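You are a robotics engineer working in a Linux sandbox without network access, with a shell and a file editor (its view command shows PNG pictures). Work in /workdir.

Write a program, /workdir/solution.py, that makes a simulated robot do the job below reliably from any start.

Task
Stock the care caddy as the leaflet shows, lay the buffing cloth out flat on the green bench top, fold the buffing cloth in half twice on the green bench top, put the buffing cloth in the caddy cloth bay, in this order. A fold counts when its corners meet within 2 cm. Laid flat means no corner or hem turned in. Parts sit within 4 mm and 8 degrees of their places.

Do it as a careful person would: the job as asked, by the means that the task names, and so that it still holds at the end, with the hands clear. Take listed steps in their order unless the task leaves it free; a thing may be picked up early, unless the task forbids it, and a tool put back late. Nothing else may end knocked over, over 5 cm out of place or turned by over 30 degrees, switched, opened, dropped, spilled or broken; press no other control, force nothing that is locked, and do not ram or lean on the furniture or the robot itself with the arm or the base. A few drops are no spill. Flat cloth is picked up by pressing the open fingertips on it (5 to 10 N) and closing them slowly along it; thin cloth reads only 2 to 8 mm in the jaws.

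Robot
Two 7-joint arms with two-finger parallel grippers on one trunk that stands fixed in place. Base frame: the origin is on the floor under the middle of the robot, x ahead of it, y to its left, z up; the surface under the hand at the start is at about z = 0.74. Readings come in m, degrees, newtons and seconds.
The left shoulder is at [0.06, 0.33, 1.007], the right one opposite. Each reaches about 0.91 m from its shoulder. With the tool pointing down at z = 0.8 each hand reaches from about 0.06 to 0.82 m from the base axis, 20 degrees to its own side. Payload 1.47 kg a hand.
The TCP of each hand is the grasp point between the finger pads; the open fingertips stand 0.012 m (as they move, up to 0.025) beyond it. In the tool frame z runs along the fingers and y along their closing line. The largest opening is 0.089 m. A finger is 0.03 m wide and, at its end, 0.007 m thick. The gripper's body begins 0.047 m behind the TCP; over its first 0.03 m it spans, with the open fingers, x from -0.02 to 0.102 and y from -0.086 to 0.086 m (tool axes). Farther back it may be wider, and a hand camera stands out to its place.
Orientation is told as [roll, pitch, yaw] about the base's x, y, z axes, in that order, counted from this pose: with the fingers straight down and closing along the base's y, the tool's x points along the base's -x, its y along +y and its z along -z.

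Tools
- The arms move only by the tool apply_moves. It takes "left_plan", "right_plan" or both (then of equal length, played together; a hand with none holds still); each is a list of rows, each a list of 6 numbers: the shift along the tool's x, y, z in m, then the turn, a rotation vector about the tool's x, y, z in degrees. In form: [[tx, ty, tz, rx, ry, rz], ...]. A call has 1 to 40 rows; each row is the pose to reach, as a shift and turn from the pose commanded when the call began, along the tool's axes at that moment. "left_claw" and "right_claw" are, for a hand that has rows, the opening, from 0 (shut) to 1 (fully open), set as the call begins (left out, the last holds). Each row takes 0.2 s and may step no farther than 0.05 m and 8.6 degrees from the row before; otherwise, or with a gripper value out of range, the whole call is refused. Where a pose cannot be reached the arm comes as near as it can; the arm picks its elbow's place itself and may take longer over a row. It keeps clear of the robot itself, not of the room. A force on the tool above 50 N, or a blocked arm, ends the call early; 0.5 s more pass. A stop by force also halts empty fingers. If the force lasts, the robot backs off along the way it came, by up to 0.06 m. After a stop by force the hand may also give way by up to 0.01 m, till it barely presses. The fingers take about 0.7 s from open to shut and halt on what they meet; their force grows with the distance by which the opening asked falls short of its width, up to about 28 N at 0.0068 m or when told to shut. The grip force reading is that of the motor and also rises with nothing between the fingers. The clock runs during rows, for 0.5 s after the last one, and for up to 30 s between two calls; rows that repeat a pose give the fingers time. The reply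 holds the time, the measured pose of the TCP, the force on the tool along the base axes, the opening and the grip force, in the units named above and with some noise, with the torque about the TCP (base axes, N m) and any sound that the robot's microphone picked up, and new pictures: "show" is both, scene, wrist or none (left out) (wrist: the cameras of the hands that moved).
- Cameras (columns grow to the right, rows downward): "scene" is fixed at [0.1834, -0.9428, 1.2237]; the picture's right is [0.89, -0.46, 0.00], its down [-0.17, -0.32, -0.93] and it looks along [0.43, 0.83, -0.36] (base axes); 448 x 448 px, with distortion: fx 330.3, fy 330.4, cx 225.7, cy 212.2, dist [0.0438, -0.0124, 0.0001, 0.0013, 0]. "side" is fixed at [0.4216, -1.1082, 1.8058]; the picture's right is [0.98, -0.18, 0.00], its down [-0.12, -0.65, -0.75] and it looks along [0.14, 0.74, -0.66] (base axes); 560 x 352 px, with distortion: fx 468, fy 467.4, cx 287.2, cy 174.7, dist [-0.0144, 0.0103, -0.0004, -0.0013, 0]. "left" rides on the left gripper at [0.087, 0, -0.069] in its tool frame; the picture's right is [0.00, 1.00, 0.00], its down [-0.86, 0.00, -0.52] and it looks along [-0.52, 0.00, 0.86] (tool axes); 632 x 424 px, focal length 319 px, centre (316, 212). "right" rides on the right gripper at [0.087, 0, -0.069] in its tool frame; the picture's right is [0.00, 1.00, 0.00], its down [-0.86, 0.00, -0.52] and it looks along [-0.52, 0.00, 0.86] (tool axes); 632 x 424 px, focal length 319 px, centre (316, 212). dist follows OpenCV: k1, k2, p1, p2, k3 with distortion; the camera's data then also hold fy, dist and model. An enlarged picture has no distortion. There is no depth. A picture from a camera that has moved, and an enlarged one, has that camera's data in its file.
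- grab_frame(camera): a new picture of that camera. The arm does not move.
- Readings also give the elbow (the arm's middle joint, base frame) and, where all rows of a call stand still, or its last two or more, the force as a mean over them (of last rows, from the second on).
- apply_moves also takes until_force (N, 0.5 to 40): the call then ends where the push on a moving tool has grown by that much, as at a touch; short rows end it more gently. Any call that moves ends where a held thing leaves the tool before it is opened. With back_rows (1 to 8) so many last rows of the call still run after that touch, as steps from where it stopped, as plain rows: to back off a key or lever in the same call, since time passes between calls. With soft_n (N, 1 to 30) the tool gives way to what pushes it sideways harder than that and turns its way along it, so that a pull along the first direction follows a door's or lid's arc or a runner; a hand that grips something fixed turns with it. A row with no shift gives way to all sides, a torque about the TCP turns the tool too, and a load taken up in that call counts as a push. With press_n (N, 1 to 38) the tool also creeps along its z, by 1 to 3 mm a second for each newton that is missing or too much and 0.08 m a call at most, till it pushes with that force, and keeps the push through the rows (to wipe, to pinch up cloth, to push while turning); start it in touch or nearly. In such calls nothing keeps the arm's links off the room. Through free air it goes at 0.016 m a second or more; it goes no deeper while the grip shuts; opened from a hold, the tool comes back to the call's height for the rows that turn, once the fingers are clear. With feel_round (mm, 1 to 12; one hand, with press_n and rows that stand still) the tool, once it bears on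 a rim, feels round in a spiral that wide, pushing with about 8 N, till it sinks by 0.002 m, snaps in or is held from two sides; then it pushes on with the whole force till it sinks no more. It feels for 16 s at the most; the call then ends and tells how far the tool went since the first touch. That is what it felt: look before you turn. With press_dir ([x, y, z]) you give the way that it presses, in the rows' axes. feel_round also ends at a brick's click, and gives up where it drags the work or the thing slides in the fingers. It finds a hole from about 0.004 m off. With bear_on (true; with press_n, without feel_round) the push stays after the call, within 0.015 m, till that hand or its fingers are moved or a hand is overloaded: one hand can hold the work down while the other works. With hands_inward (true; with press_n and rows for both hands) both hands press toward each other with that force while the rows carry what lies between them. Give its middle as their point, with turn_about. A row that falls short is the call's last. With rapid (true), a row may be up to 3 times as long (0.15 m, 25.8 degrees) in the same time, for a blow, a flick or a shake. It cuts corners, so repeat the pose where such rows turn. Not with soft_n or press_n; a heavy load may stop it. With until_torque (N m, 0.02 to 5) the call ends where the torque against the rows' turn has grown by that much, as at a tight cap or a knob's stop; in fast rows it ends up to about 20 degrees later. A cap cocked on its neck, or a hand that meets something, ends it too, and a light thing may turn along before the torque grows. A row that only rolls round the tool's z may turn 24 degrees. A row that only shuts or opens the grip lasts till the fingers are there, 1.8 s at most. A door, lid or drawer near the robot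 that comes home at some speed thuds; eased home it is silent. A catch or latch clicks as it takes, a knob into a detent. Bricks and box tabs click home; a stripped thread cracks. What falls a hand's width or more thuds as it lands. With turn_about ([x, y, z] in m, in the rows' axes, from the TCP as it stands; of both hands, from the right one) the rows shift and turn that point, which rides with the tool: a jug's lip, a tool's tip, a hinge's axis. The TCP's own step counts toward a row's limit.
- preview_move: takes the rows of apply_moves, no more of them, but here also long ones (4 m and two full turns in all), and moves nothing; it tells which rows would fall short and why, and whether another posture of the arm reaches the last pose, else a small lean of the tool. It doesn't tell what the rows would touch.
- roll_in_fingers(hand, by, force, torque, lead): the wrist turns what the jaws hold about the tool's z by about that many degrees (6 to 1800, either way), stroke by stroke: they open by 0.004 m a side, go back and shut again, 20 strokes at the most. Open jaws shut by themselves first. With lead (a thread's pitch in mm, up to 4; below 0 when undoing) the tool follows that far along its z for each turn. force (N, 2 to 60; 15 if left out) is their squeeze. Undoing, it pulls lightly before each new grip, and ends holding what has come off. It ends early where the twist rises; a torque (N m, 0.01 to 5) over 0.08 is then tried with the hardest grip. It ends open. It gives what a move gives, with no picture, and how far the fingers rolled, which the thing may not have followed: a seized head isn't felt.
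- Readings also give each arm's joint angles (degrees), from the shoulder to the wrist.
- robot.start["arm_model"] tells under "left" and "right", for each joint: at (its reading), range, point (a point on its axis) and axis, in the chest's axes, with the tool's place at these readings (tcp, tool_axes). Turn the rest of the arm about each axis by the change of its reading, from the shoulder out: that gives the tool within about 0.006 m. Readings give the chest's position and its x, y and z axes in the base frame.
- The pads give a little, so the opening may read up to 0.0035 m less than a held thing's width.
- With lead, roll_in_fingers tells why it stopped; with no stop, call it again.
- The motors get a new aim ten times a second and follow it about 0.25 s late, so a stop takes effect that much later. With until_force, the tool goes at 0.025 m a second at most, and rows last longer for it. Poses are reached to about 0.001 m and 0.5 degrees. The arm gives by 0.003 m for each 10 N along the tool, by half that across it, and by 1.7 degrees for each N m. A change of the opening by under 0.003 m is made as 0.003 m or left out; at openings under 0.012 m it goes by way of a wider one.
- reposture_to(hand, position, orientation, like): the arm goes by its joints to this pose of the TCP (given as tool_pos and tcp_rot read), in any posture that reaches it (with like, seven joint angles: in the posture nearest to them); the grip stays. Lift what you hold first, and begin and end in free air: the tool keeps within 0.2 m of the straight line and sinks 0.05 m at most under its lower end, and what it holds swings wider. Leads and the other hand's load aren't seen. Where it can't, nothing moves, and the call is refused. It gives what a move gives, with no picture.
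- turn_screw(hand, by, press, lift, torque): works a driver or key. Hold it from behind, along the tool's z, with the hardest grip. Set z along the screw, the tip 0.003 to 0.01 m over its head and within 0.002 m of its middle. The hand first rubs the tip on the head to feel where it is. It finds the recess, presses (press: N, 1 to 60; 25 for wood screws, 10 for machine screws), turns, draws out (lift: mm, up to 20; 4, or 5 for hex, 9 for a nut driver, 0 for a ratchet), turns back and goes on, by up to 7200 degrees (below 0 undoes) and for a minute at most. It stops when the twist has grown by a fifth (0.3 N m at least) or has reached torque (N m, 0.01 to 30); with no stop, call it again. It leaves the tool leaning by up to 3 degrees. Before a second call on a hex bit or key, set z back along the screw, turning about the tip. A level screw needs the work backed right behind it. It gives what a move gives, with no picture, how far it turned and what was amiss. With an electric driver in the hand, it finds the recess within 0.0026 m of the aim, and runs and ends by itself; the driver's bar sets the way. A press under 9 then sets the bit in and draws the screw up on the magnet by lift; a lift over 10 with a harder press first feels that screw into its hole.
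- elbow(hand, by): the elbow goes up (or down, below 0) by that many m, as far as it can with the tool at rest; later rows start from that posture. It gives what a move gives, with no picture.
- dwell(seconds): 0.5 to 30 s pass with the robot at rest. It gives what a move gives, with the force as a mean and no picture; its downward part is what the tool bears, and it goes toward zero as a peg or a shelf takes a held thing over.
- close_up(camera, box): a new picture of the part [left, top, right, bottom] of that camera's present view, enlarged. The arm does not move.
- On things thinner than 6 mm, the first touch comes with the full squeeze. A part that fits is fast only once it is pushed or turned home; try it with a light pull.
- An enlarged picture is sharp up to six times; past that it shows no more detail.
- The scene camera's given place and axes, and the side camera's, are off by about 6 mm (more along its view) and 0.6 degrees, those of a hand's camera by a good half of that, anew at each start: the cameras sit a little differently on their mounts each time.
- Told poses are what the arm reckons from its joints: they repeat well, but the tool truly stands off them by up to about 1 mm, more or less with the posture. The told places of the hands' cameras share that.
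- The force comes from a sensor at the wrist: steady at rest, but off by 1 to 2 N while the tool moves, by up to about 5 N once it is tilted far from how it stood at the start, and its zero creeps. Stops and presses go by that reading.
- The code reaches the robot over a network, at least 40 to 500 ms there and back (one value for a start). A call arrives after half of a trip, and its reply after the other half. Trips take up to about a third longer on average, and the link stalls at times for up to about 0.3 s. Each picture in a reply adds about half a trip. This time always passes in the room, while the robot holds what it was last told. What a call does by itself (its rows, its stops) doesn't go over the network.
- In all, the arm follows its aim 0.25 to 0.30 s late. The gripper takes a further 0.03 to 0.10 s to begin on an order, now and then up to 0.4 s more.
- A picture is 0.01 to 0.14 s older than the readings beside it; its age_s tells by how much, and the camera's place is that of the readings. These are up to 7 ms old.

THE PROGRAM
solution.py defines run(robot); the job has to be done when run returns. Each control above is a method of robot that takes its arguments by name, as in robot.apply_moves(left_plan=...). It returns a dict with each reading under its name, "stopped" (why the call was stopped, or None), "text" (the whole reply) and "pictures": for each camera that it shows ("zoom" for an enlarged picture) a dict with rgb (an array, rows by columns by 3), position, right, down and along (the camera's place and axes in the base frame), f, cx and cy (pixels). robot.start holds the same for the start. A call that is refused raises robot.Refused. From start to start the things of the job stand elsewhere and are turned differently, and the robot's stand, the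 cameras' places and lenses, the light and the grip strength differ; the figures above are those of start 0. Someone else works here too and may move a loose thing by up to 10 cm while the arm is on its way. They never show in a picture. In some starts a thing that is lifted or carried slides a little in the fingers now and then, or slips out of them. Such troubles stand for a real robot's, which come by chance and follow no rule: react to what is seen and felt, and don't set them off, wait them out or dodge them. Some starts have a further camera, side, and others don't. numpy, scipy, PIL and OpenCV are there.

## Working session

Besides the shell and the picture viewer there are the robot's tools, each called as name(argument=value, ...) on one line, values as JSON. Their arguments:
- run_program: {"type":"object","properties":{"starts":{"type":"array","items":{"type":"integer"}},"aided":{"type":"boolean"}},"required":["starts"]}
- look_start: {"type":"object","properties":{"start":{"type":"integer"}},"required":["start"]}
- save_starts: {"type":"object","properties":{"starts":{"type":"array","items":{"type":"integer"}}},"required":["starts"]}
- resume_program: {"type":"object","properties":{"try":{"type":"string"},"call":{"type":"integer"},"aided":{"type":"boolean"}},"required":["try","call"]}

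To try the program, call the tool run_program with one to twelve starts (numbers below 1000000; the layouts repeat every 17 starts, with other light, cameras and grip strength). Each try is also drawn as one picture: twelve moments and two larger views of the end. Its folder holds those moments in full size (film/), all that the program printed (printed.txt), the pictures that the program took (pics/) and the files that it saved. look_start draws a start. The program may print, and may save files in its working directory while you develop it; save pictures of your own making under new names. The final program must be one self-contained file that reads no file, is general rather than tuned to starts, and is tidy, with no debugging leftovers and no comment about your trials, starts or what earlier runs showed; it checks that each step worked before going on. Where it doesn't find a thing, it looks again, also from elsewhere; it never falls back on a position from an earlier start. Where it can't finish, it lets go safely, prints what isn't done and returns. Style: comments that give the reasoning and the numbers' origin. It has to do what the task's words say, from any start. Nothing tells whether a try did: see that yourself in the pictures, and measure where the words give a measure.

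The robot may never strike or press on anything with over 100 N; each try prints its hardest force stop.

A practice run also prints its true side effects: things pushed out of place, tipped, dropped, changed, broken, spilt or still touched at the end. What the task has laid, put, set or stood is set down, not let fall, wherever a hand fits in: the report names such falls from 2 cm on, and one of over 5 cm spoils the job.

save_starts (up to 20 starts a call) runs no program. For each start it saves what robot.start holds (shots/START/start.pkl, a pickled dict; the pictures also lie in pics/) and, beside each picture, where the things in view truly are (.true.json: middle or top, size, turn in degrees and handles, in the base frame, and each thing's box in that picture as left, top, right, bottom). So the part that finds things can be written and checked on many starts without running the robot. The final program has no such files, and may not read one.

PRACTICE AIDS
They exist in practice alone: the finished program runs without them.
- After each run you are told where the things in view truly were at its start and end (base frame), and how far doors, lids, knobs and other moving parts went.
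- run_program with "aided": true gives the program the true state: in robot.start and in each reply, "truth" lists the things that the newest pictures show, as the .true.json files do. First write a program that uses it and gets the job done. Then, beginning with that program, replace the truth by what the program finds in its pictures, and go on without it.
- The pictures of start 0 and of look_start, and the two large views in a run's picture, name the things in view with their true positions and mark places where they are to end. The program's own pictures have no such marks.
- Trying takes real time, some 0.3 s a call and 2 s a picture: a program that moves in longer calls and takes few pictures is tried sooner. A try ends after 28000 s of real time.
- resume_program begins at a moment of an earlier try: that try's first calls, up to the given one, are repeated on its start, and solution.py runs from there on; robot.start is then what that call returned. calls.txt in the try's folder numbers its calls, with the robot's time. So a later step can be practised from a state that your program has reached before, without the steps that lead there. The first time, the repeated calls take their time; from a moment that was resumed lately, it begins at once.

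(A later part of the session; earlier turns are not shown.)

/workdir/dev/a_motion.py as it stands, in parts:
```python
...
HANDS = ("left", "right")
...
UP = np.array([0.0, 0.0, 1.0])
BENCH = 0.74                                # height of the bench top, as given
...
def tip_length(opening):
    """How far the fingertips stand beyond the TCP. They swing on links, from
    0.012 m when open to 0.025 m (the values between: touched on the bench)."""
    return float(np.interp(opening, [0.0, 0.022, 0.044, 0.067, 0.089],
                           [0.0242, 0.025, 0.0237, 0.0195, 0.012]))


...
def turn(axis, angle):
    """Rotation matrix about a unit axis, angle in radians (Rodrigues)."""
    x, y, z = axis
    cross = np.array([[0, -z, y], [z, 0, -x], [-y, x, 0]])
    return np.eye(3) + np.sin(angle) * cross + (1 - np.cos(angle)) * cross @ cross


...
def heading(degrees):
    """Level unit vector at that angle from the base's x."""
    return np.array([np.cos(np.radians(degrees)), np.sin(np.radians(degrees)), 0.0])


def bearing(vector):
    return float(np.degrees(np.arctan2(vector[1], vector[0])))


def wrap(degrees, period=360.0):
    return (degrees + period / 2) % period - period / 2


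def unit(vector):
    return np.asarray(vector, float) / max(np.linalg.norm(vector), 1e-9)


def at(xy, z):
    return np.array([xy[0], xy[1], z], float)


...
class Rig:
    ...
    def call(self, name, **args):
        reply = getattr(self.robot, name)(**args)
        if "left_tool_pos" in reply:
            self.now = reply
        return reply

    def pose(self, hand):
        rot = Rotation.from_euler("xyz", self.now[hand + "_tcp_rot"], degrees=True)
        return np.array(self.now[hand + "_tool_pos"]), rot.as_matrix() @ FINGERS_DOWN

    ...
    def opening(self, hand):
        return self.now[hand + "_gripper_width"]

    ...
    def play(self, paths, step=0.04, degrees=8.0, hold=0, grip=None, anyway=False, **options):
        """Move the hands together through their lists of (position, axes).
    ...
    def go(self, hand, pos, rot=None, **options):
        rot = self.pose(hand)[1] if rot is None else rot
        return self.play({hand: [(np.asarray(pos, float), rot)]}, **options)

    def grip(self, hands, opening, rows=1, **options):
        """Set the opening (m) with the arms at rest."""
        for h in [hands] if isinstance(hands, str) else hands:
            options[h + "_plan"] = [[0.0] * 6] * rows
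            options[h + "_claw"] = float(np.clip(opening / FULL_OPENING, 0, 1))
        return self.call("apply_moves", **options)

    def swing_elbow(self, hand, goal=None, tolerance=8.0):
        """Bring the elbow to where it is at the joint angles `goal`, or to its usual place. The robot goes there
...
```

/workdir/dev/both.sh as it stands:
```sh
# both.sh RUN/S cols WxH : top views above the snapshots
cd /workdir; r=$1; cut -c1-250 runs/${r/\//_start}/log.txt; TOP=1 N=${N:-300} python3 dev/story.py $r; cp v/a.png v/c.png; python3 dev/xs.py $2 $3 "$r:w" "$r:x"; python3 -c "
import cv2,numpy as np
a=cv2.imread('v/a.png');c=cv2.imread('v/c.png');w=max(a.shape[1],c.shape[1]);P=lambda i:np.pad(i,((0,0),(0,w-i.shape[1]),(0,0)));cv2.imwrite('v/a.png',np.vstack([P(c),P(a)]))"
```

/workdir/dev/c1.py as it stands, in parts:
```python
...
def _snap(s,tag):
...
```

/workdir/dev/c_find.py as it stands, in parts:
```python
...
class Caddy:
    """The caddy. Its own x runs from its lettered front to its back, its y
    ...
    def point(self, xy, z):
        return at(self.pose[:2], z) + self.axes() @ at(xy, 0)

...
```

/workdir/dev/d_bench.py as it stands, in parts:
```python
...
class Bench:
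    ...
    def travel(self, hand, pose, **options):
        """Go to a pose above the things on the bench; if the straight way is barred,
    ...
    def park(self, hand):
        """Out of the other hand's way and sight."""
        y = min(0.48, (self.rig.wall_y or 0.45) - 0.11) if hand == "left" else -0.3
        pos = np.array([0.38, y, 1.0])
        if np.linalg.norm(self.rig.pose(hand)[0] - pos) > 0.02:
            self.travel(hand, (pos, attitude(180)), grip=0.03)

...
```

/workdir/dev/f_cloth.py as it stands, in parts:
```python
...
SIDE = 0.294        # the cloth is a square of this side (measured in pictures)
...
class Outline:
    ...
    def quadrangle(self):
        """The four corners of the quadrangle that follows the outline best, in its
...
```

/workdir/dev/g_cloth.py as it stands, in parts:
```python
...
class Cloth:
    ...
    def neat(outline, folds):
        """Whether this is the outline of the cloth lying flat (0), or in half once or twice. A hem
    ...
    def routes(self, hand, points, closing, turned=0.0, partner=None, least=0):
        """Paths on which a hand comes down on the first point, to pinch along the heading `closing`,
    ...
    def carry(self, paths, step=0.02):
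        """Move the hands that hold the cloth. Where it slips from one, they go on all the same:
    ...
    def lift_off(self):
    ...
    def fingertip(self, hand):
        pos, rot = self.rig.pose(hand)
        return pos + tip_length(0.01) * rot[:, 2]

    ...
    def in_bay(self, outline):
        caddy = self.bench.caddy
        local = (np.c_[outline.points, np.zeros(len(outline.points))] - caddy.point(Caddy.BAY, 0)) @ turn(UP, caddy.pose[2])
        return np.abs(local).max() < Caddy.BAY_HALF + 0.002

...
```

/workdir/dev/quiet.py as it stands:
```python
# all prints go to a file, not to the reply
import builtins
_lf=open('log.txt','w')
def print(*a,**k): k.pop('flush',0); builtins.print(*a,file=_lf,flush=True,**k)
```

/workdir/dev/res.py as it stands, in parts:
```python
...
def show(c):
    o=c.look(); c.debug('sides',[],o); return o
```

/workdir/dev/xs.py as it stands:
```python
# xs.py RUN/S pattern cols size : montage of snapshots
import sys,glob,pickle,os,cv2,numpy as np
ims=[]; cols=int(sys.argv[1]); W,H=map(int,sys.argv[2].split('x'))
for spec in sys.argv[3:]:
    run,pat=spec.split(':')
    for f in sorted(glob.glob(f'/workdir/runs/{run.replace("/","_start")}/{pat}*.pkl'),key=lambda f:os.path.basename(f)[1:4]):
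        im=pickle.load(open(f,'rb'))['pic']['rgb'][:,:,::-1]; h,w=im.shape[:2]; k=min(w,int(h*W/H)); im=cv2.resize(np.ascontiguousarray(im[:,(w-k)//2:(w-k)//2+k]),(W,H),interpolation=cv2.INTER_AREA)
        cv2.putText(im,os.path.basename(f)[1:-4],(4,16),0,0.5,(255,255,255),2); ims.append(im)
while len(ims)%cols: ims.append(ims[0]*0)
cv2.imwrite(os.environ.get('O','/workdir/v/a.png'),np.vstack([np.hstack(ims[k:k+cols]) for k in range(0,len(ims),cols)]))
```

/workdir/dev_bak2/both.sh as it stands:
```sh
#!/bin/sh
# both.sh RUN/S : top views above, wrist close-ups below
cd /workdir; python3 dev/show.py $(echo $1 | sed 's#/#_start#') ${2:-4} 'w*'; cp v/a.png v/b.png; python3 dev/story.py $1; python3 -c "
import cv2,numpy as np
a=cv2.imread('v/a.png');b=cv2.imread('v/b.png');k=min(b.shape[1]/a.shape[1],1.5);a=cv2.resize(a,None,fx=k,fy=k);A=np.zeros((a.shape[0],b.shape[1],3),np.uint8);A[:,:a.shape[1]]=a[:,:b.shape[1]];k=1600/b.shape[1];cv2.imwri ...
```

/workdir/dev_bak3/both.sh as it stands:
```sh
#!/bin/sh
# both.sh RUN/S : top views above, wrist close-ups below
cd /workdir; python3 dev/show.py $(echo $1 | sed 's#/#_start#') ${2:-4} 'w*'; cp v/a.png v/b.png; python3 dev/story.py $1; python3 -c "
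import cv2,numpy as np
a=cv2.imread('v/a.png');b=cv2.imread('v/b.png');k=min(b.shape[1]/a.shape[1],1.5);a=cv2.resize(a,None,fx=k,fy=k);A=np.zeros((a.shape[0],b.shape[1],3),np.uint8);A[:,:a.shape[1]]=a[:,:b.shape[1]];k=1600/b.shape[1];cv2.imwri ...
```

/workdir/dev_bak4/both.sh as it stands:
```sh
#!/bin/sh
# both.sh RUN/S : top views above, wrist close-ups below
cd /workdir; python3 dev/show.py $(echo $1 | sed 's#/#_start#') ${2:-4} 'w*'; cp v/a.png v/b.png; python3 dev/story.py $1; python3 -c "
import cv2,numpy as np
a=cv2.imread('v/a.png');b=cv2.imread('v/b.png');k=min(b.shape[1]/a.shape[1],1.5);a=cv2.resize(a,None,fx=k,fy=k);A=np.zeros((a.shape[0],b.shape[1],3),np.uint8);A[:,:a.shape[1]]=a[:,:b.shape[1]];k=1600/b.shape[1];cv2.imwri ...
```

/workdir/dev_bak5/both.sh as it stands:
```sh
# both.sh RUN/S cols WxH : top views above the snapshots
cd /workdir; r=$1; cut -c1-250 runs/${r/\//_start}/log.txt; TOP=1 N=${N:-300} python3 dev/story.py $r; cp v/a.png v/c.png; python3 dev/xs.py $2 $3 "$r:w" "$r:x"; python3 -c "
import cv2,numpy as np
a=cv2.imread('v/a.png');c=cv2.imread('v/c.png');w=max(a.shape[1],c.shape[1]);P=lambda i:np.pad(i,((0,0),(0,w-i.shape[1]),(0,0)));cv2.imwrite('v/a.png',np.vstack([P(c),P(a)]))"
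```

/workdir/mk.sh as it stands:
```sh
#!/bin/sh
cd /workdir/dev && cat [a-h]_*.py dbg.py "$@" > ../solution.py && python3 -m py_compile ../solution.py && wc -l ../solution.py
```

```bash
cd /workdir && bash dev/both.sh 045/2 4 400x300
```

```text
away 01:27:41
#5 t=368 LOOK folds=2 open=0.25 whole=True sides [149, 147, 149, 148] stray 9 mid [554, 62] truth [[655, 43, 741], [655, 44, 748], [654, 52, 745], [647, 50, 753]] 0.27 0.76
0 right
shut [[654, 44, 741], [639, 53, 767], [638, 58, 766], [630, 48, 774]] [0.0065] [[587.0, 86.0, 744.0]]
c2 [[627, 131, 756], [575, -9, 911], [572, -2, 916], [528, -13, 924]] [0.0065] [[536.0, 47.0, 895.0]]
c3 [[610, -33, 771], [509, -201, 895], [516, -195, 920], [470, -189, 927]] [0.006] [[499.0, -135.0, 900.0]]
c4 [[601, -3, 751], [514, -203, 866], [522, -194, 889], [471, -188, 894]] [0.006] [[503.0, -136.0, 867.0]]
c5 [[597, 5, 747], [578, -207, 805], [585, -198, 822], [571, -199, 834]] [0.006] [[571.0, -136.0, 806.0]]
c6 [[583, 16, 743], [628, -206, 747], [639, -196, 777], [630, -198, 787]] [0.006] [[620.0, -137.0, 760.0]]
op [[582, 16, 743], [622, -208, 749], [640, -198, 764], [638, -199, 765]] [0.0199] [[626.0, -137.0, 760.0]]
op [[582, 16, 743], [622, -209, 748], [642, -198, 750], [640, -200, 757]] [0.0352] [[633.0, -137.0, 756.0]]
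op [[584, 16, 743], [623, -209, 748], [644, -198, 751], [641, -200, 757]] [0.0496] [[641.0, -137.0, 752.0]]
#46 t=408 LOOK folds=2 open=0.25 whole=True sides [55, 181, 160, 233] stray 43 mid [574, -111] truth [[584, 16, 743], [623, -209, 748], [644, -198, 750], [641, -200, 756]] 0.26 0.804
False False
rt 70 42.80000000000001 01:28:51
2
```

View /workdir/v/a.png

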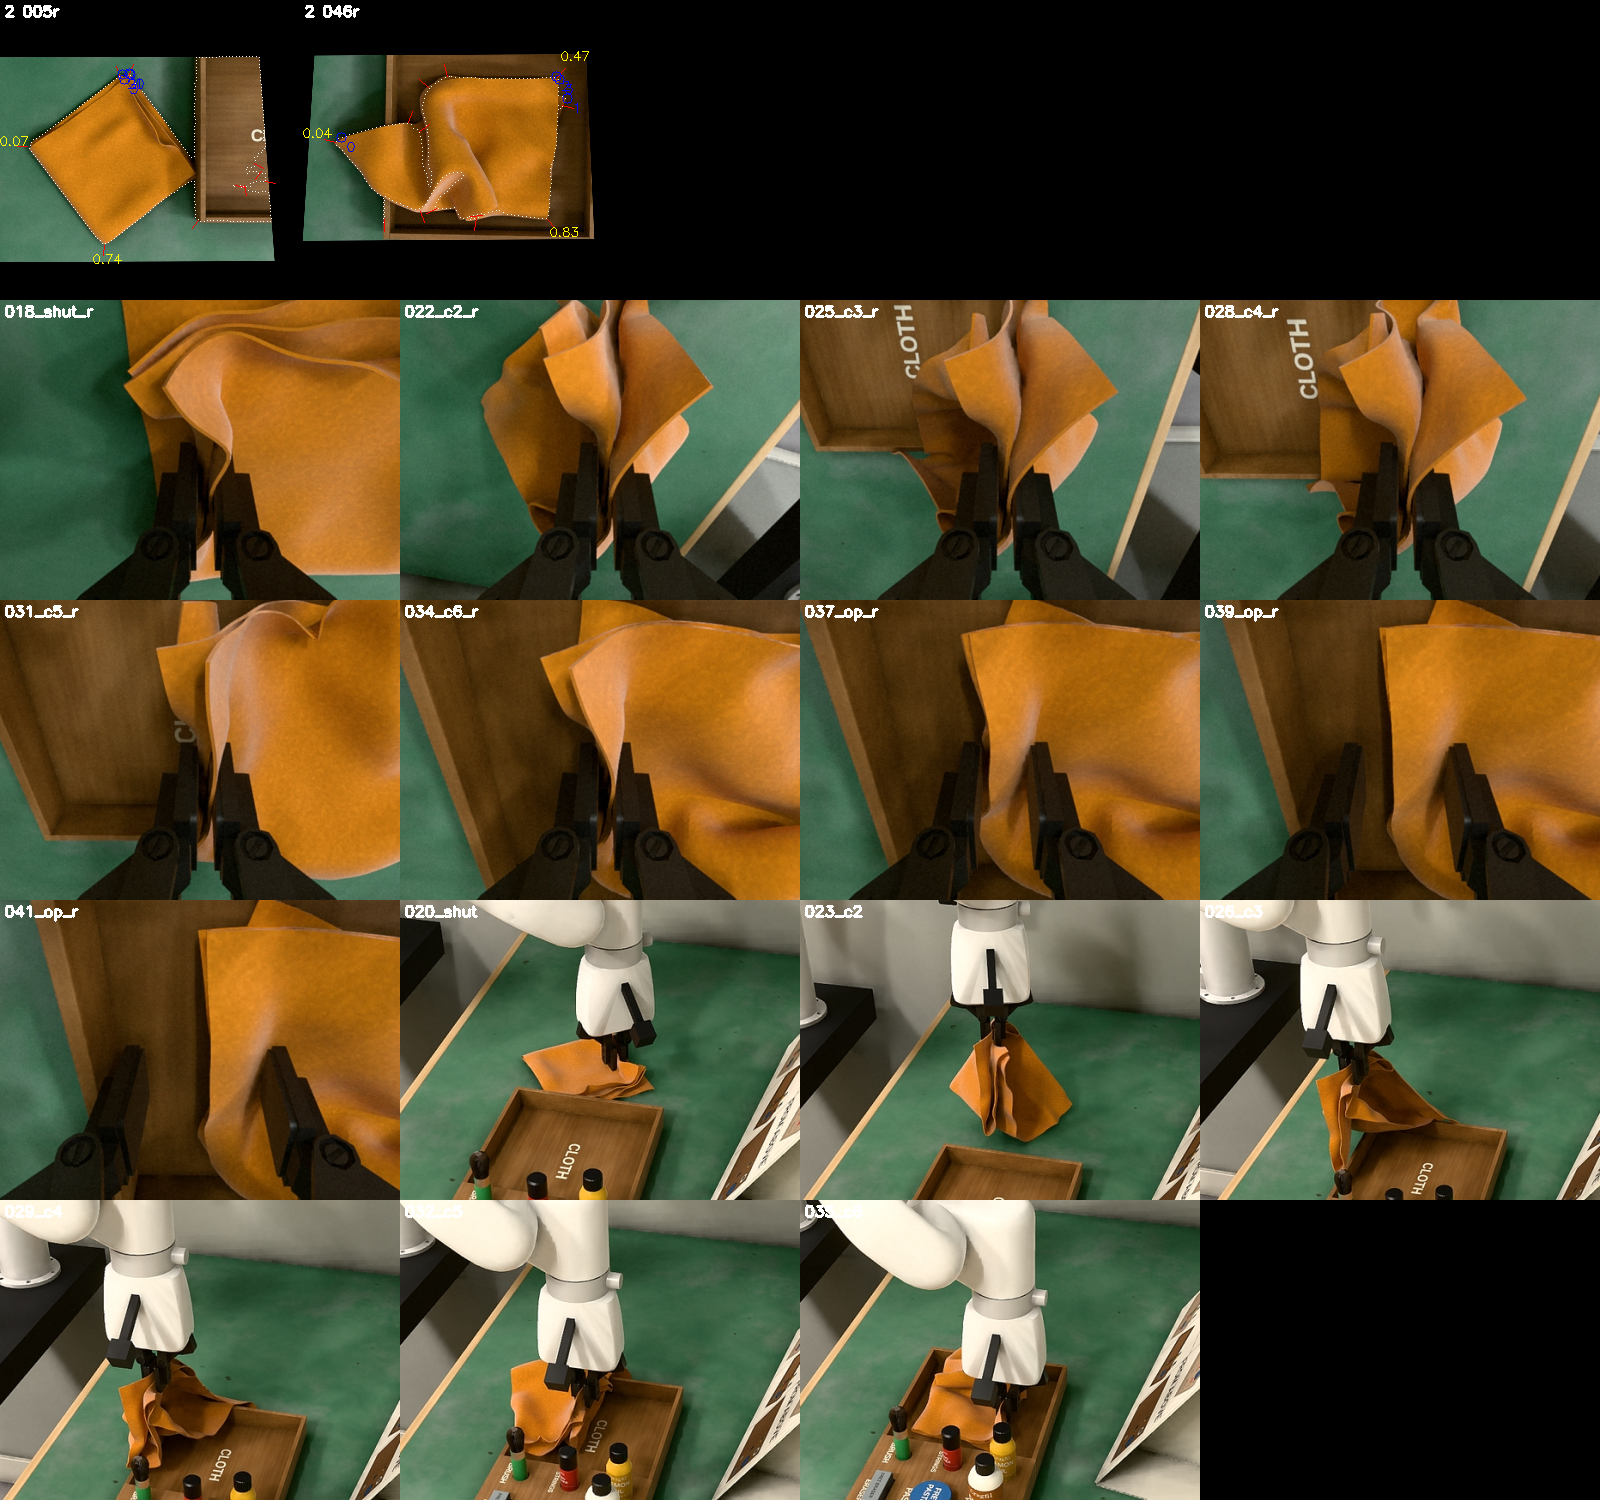

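```bash
cd /workdir && cat > dev/x19.py <<'EOF'
def wr(c,tag,hands=HANDS,box=(106,100,526,424),snap=True):
    g=c.rig
    for h in hands:
        p=g.call('close_up',camera=h,box=list(box))['pictures']['zoom']; pickle.dump(dict(pic=p),open(f'w{g.n:03d}_{tag}_{h[0]}.pkl','wb'))
    t=g.truth['buffing cloth']; print(tag,np.round(np.array(t['own_corners'])*1e3).astype(int).tolist(),[g.opening(h) for h in hands],[np.round(c.fingertip(h)*1e3,1).tolist() for h in hands],[g.now[h+'_wrist_force'] for h in hands])
    if snap: _snap(c,tag)
def straddle(inner,out,rot,op,rise):
    th=np.arcsin(rise/(op+0.007)); R=turn(unit(np.cross(UP,out)),th)@rot; y=R[:,1]*np.sign(R[:,1]@out)
    return inner+op/2*y-tip_length(op)*R[:,2],R
def scoop(c,h,s,out,rot,bite,press,rise):
    g=c.rig; P=straddle(s+rise*UP,out,rot,bite,rise)
    g.go(h,P[0]+0.004*UP,P[1],step=0.02); g.go(h,*P,step=0.005,until_force=3); g.grip(h,bite,rows=4,press_n=press); c.holding=[h]
    dz=g.pose(h)[0][2]-P[0][2]; print('dz',dz,P[1][:,2]); wr(c,'p',[h],snap=False)
    for op in np.linspace(bite,0.008,4)[1:]:
        g.play({h:[straddle(s+(rise+dz)*UP,out,rot,op,rise)]},grip=op,hold=1,press_n=press,anyway=True); wr(c,'s',[h],snap=False)
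    g.grip(c.holding,0.0,rows=3,press_n=press)
def away(c,b,g,face=30,B=0.035,rise=0.005):
    c.folds=2; c.spot=np.array([0.554,0.062,BENCH]); o=show(c); q=o.quadrangle()[0]; m=(q+np.roll(q,1,0))/2; b.park('right')
    i=np.argmax((m-o.centre)@heading(face)); out=unit(np.cross(q[i]-q[i-1],UP)); bite=B+0.008
    p=at(m[i]-(B-bite/2)*out,BENCH); s=at(m[i]-B*out,BENCH); T=b.caddy.point(Caddy.BAY,Caddy.BAY_FLOOR); L=SIDE/2-B
    for way,h in itertools.product((0,180),HANDS[::-1]):
        w=heading(way); e=T+(SIDE/4-B)*w
        pts=[p,at(s-0.06*out,0.90),at(e-(L+0.01)*w,0.90),e-(L+0.005)*w+(L+0.01)*UP,e-0.05*w+0.06*UP,e+0.012*UP]
        plan=c.plan({h:c.routes(h,pts,bearing(out),wrap(way-bearing(out)))})
        if plan: break
    print(way,h); P=plan[0][h]; b.travel(h,P[0],grip=bite); g.swing_elbow(h,plan[1][h]); g.go(h,P[1][0]+0.02*UP,P[1][1])
    scoop(c,h,s,out,P[1][1],bite,5,rise); wr(c,'shut',[h])
    for i in range(2,7): c.carry({h:[P[i]]}); wr(c,f'c{i}',[h]*(i in (2,6)))
    opened=0.008
    for op in (0.02,0.035):
        g.go(h,g.pose(h)[0]+(op-opened)/2*w,grip=op,hold=1,press_n=4,anyway=True); opened=op; wr(c,'op',[h],snap=False)
    c.lift_off(); c.spot=T; o=show(c); print(c.neat(o,2),c.in_bay(o))
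EOF
./mk.sh quiet.py r1.py c1.py res.py x19.py
```

```text
2442 ../solution.py
```

resume_program(try="043_start2", call=246, aided=true)

```text
start 2: the program ran to its end; ended at 415 s after 49 calls; force stops 0; side effects: none; picture: runs/046_start2/film.png
truly, at the start (base frame, m): guitar polish bottle middle [0.354, -0.129, 0.796], turned 0.0 degrees; lemon oil bottle middle [0.486, 0.029, 0.789], turned -49.0 degrees; fret paste tin middle [0.429, -0.204, 0.753], turned -172.0 degrees; string cleaner stick middle [0.405, -0.314, 0.78], turned -56.0 degrees; fret eraser middle [0.359, 0.0, 0.754], turned -66.0 degrees; dusting brush middle [0.546, 0.051, 0.79], turned -124.0 degrees; buffing cloth middle [0.515, 0.221, 0.758], its own corners [[0.478, 0.229, 0.741], [0.504, 0.122, 0.741], [0.451, 0.195, 0.745], [0.596, 0.329, 0.741]], 23% lying open; green bench top top [0.727, 0.035, 0.74], turned 90.0 degrees; caddy cloth bay top [0.582, -0.136, 0.746], turned 90.0 degrees; care caddy middle [0.582, -0.202, 0.757], turned -90.0 degrees
truly, at the end (base frame, m): guitar polish bottle middle [0.648, -0.329, 0.804], turned -5.0 degrees; lemon oil bottle middle [0.649, -0.261, 0.797], turned 7.0 degrees; fret paste tin middle [0.582, -0.329, 0.775], turned -93.0 degrees; string cleaner stick middle [0.586, -0.261, 0.788], turned -54.0 degrees; fret eraser middle [0.516, -0.328, 0.774], turned -90.0 degrees; dusting brush middle [0.521, -0.259, 0.798], turned -124.0 degrees; buffing cloth middle [0.568, -0.12, 0.762], its own corners [[0.61, -0.063, 0.758], [0.619, -0.207, 0.749], [0.647, -0.198, 0.747], [0.648, -0.197, 0.75]], 24% lying open; green bench top top [0.727, 0.035, 0.74], turned 90.0 degrees; caddy cloth bay top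 [0.582, -0.136, 0.746], turned 90.0 degrees; care caddy middle [0.582, -0.202, 0.757], turned -90.0 degrees
```

```bash
cd /workdir && bash dev/both.sh 046/2 4 400x300
```

```text
away 01:30:32
#5 t=368 LOOK folds=2 open=0.25 whole=True sides [149, 147, 149, 148] stray 9 mid [554, 62] truth [[655, 43, 741], [655, 44, 748], [654, 52, 745], [647, 50, 753]] 0.27 0.76
0 right
dz -0.00028999697161957716 [-0.1 -0.1 -1. ]
p [[655, 43, 741], [656, 44, 748], [654, 52, 745], [648, 50, 753]] [0.0432] [[603.4, 99.2, 741.7]] [[0.1, -0.4, 4.6]]
s [[655, 43, 741], [655, 44, 748], [654, 52, 746], [647, 51, 756]] [0.0316] [[599.0, 95.4, 743.3]] [[1.9, 2.6, 4.8]]
   ! 17 right hand out of reach, approached as far as the arm can: row 1 (row 1: the arm is stretched; short by 0.003 m and 2.0 degrees)
s [[654, 44, 741], [651, 46, 755], [650, 55, 753], [643, 51, 764]] [0.0184] [[594.1, 91.4, 743.7]] [[2.2, 1.3, 4.9]]
   ! 19 right hand out of reach, approached as far as the arm can: row 1 (row 1: the arm is stretched; short by 0.002 m and 5.0 degrees)
s [[654, 47, 741], [652, 47, 751], [647, 58, 759], [644, 54, 763]] [0.0112] [[593.1, 91.1, 743.5]] [[0.5, 0.6, 5.7]]
shut [[654, 47, 741], [652, 46, 749], [647, 56, 756], [644, 55, 762]] [0.0096] [[593.0, 90.7, 743.7]] [[0.4, 0.0, 5.4]]
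c2 [[610, 144, 754], [575, -14, 906], [576, -5, 911], [573, -4, 914]] [0.0084] [[538.5, 47.3, 898.6]] [[-0.3, -0.4, -0.9]]
c3 [[607, -34, 773], [516, -200, 887], [519, -196, 912], [518, -193, 917]] [] [] []
c4 [[602, -53, 750], [518, -201, 854], [521, -197, 878], [522, -193, 880]] [] [] []
c5 [[605, -58, 758], [585, -195, 778], [591, -196, 813], [592, -190, 817]] [] [] []
c6 [[612, -62, 757], [621, -204, 749], [644, -196, 766], [644, -190, 769]] [0.0079] [[620.8, -136.5, 757.9]] [[-0.2, -0.7, 0.1]]
op [[611, -63, 758], [620, -206, 750], [647, -200, 756], [647, -197, 761]] [0.0199] [[626.9, -136.5, 758.5]] [[-0.2, -0.6, -0.5]]
op [[611, -63, 757], [619, -207, 750], [647, -199, 750], [648, -197, 754]] [0.0352] [[634.6, -137.1, 754.3]] [[-0.3, -0.5, -0.1]]
#49 t=414 LOOK folds=2 open=0.22 whole=True sides [178, 201, 79, 132] stray 49 mid [571, -130] truth [[610, -63, 758], [619, -207, 749], [647, -198, 747], [648, -197, 750]] 0.24 0.818
False True
rt 92 49.10000000000002 01:32:04
2
```

View /workdir/v/a.png

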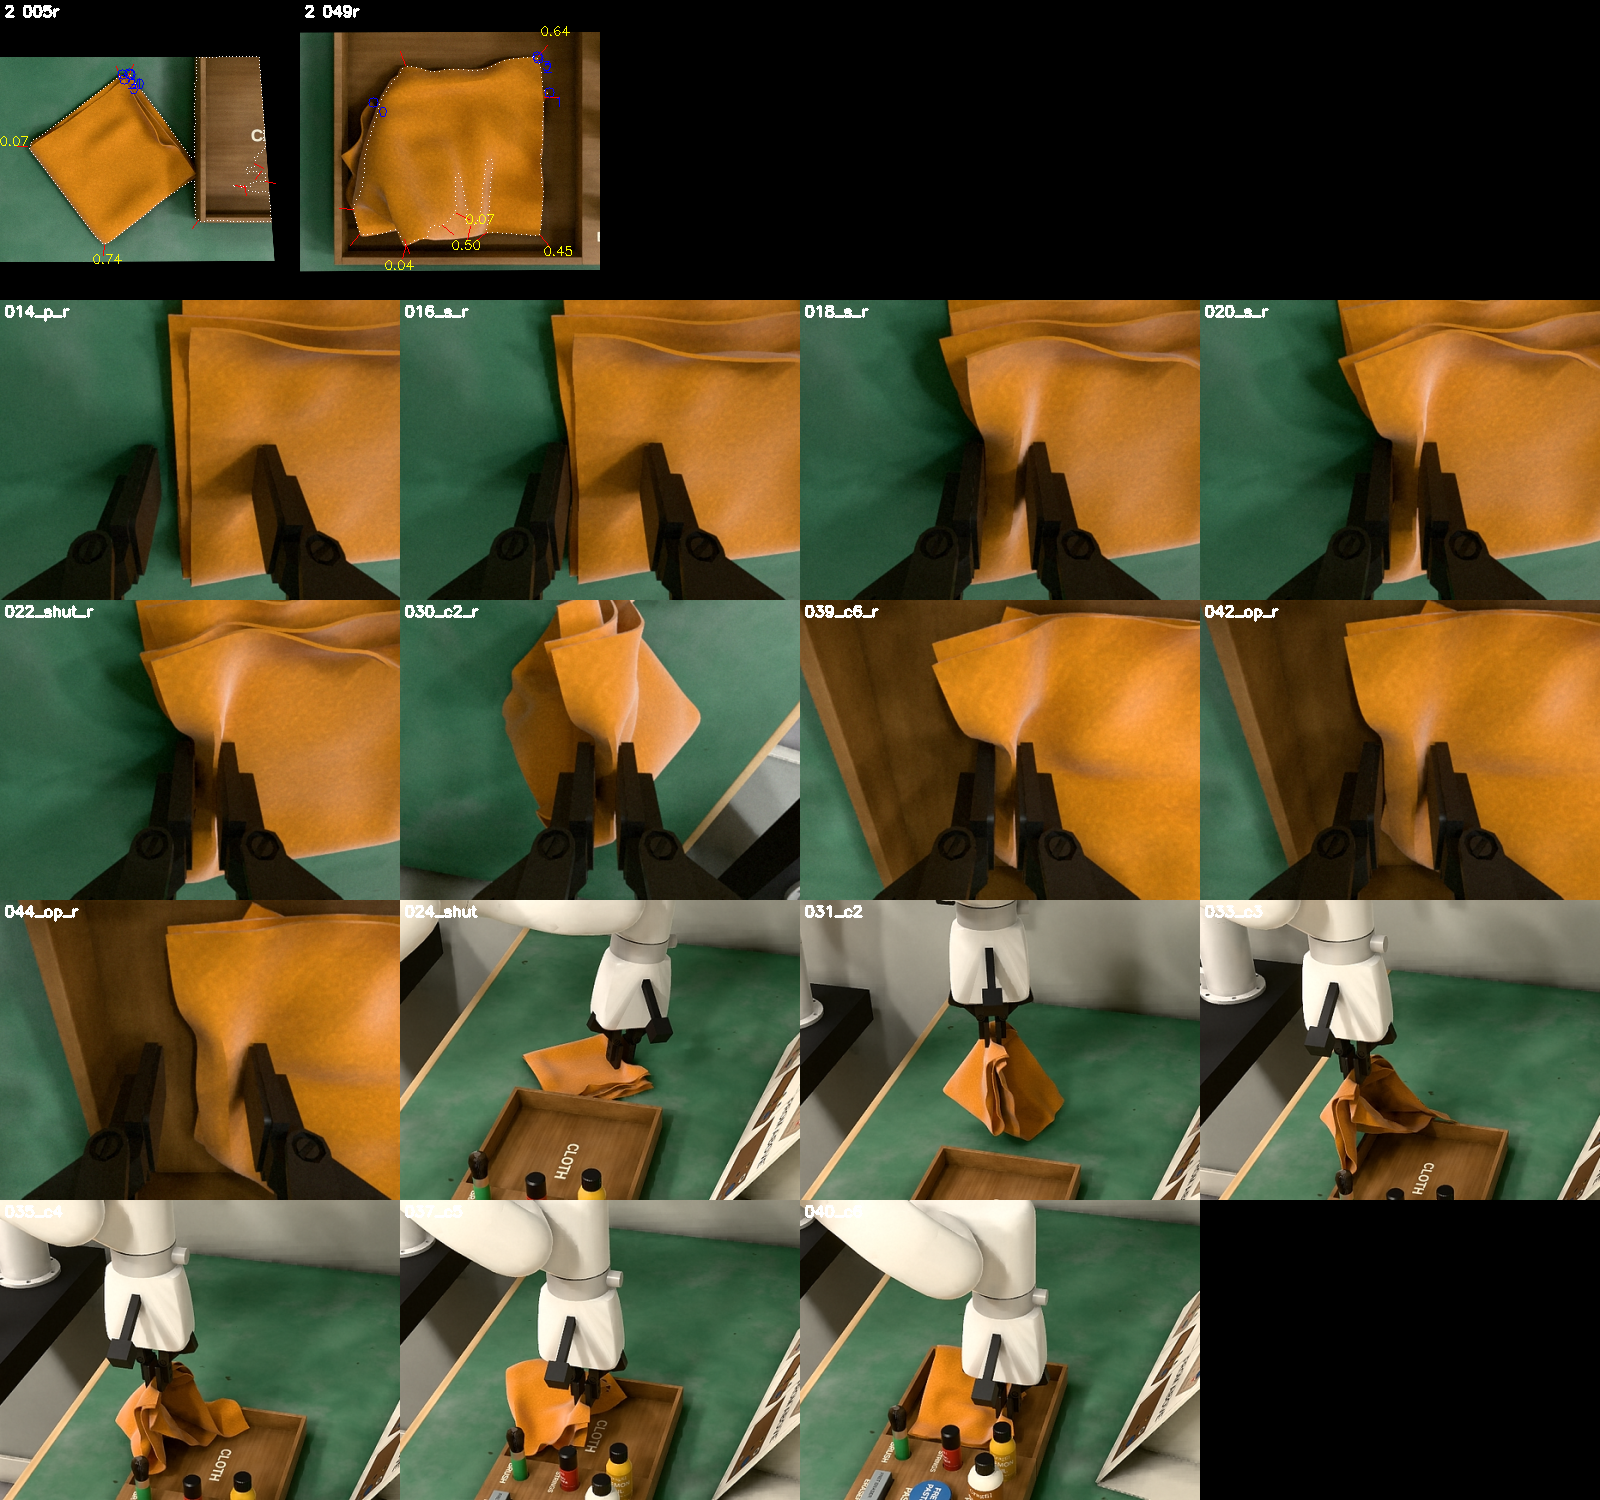

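```bash
cd /workdir && cat > dev/x20.py <<'EOF'
def wr(c,tag,hands=HANDS,box=(106,100,526,424),snap=True):
    g=c.rig
    for h in hands:
        p=g.call('close_up',camera=h,box=list(box))['pictures']['zoom']; pickle.dump(dict(pic=p),open(f'w{g.n:03d}_{tag}_{h[0]}.pkl','wb'))
    t=g.truth['buffing cloth']; print(tag,np.round(np.array(t['own_corners'])*1e3).astype(int).tolist(),[g.opening(h) for h in hands],[np.round(c.fingertip(h)*1e3,1).tolist() for h in hands],[g.now[h+'_wrist_force'] for h in hands])
    if snap: _snap(c,tag)
def away(c,b,g,face=120,bite=0.075,press=10):
    c.folds=2; c.spot=np.array([0.554,0.062,BENCH]); o=show(c); q=o.quadrangle()[0]; m=(q+np.roll(q,1,0))/2; b.park('right')
    i=np.argmax((m-o.centre)@heading(face)); out=unit(np.cross(q[i]-q[i-1],UP))
    p=at(q.mean(0),BENCH); T=b.caddy.point(Caddy.BAY,Caddy.BAY_FLOOR)
    for way,h in itertools.product((180,90),HANDS[::-1]):
        pts=[p,at(p,0.85),at(T,0.85),T+0.04*UP,T+0.008*UP]
        plan=c.plan({h:c.routes(h,pts,bearing(out),wrap(way-bearing(out)))})
        if plan: break
    print(way,h); P=plan[0][h]; b.travel(h,P[0],grip=bite); g.swing_elbow(h,plan[1][h]); g.go(h,P[1][0]+0.02*UP,P[1][1])
    g.go(h,P[1][0]-0.003*UP,step=0.005,until_force=4); g.grip(h,bite,rows=4,press_n=press); c.holding=[h]; wr(c,'p',[h],snap=False)
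    for op in (0.055,0.035,0.018,0): g.grip(h,op,rows=3,press_n=press); wr(c,'s',[h],snap=False)
    for i in range(2,6): c.carry({h:[P[i]]}); wr(c,f'c{i}',[h]*(i in (2,5)))
    g.grip(h,0,rows=4,press_n=6)
    for op in (0.03,0.05,0.07,0.085):
        g.grip(h,op,rows=3,press_n=6); wr(c,'op',[h],snap=False)
    c.lift_off(); c.spot=T; o=show(c); print(c.neat(o,2),c.in_bay(o))
EOF
./mk.sh quiet.py r1.py c1.py res.py x20.py
```

```text
2432 ../solution.py
```

resume_program(try="043_start2", call=246, aided=true)

```text
start 2: the program ran to its end; ended at 412 s after 46 calls; force stops 0; side effects: none; picture: runs/047_start2/film.png
truly, at the start (base frame, m): guitar polish bottle middle [0.354, -0.129, 0.796], turned 0.0 degrees; lemon oil bottle middle [0.486, 0.029, 0.789], turned -49.0 degrees; fret paste tin middle [0.429, -0.204, 0.753], turned -172.0 degrees; string cleaner stick middle [0.405, -0.314, 0.78], turned -56.0 degrees; fret eraser middle [0.359, 0.0, 0.754], turned -66.0 degrees; dusting brush middle [0.546, 0.051, 0.79], turned -124.0 degrees; buffing cloth middle [0.515, 0.221, 0.758], its own corners [[0.478, 0.229, 0.741], [0.504, 0.122, 0.741], [0.451, 0.195, 0.745], [0.596, 0.329, 0.741]], 23% lying open; green bench top top [0.727, 0.035, 0.74], turned 90.0 degrees; caddy cloth bay top [0.582, -0.136, 0.746], turned 90.0 degrees; care caddy middle [0.582, -0.202, 0.757], turned -90.0 degrees
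truly, at the end (base frame, m): guitar polish bottle middle [0.648, -0.329, 0.804], turned -5.0 degrees; lemon oil bottle middle [0.649, -0.261, 0.797], turned 7.0 degrees; fret paste tin middle [0.582, -0.329, 0.775], turned -93.0 degrees; string cleaner stick middle [0.586, -0.261, 0.788], turned -54.0 degrees; fret eraser middle [0.516, -0.328, 0.774], turned -90.0 degrees; dusting brush middle [0.521, -0.259, 0.798], turned -124.0 degrees; buffing cloth middle [0.572, -0.135, 0.758], its own corners [[0.59, -0.07, 0.747], [0.605, -0.064, 0.747], [0.599, -0.057, 0.748], [0.609, -0.058, 0.747]], 20% lying open; green bench top top [0.727, 0.035, 0.74], turned 90.0 degrees; caddy cloth bay top [0.582, -0.136, 0.746], turned 90.0 degrees; care caddy middle [0.582, -0.202, 0.757], turned -90.0 degrees
```

```bash
cd /workdir && bash dev/both.sh 047/2 4 400x300
```

```text
away 01:33:30
#5 t=368 LOOK folds=2 open=0.25 whole=True sides [149, 147, 149, 148] stray 9 mid [554, 62] truth [[655, 43, 741], [655, 44, 748], [654, 52, 745], [647, 50, 753]] 0.27 0.76
180 right
p [[656, 44, 741], [656, 44, 747], [655, 53, 745], [648, 51, 754]] [0.076] [[554.6, 62.5, 736.2]] [[-1.5, -1.7, 9.6]]
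s [[653, 48, 741], [653, 49, 748], [653, 58, 746], [647, 53, 750]] [0.0536] [[556.8, 64.6, 741.5]] [[0.7, 0.0, 11.2]]
s [[647, 58, 741], [647, 59, 748], [646, 67, 746], [641, 61, 749]] [0.0355] [[556.6, 64.0, 743.8]] [[1.5, 0.8, 10.2]]
s [[639, 74, 742], [639, 74, 749], [638, 80, 748], [634, 72, 750]] [0.0175] [[556.6, 63.8, 744.8]] [[1.3, -0.1, 9.6]]
s [[636, 77, 742], [636, 77, 748], [634, 81, 748], [630, 71, 750]] [0.0072] [[556.0, 63.6, 744.7]] [[-0.7, -0.8, 9.9]]
c2 [[589, 124, 802], [603, 115, 809], [607, 112, 817], [609, 107, 821]] [0.0065] [[552.7, 60.4, 842.1]] [[0.1, -0.8, -0.6]]
c3 [[583, -63, 809], [600, -63, 817], [604, -63, 825], [609, -67, 830]] [] [] []
c4 [[588, -66, 749], [603, -64, 755], [605, -63, 763], [610, -68, 767]] [] [] []
c5 [[588, -70, 747], [604, -67, 748], [606, -61, 754], [617, -69, 760]] [0.0065] [[581.4, -134.7, 755.6]] [[0.2, 0.3, 2.9]]
op [[590, -70, 747], [603, -64, 747], [595, -57, 747], [615, -61, 755]] [0.0295] [[583.1, -135.2, 751.7]] [[-0.2, -0.2, 4.5]]
op [[590, -70, 747], [604, -64, 747], [597, -57, 747], [624, -60, 752]] [0.0496] [[582.6, -135.8, 748.9]] [[-0.1, -0.9, 5.1]]
op [[590, -70, 747], [604, -64, 747], [598, -57, 748], [620, -59, 753]] [0.0701] [[581.8, -135.9, 744.5]] [[-0.8, -1.0, 5.2]]
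op [[590, -70, 747], [605, -64, 747], [599, -57, 747], [609, -59, 748]] [0.0856] [[582.4, -135.5, 739.1]] [[-0.3, -1.1, 3.8]]
#46 t=412 LOOK folds=2 open=0.20 whole=True sides [104, 152, 132, 138] stray 17 mid [574, -138] truth [[590, -70, 747], [605, -64, 747], [599, -57, 748], [609, -58, 747]] 0.2 0.785
False True
rt 101 46.30000000000001 01:35:11
2
```

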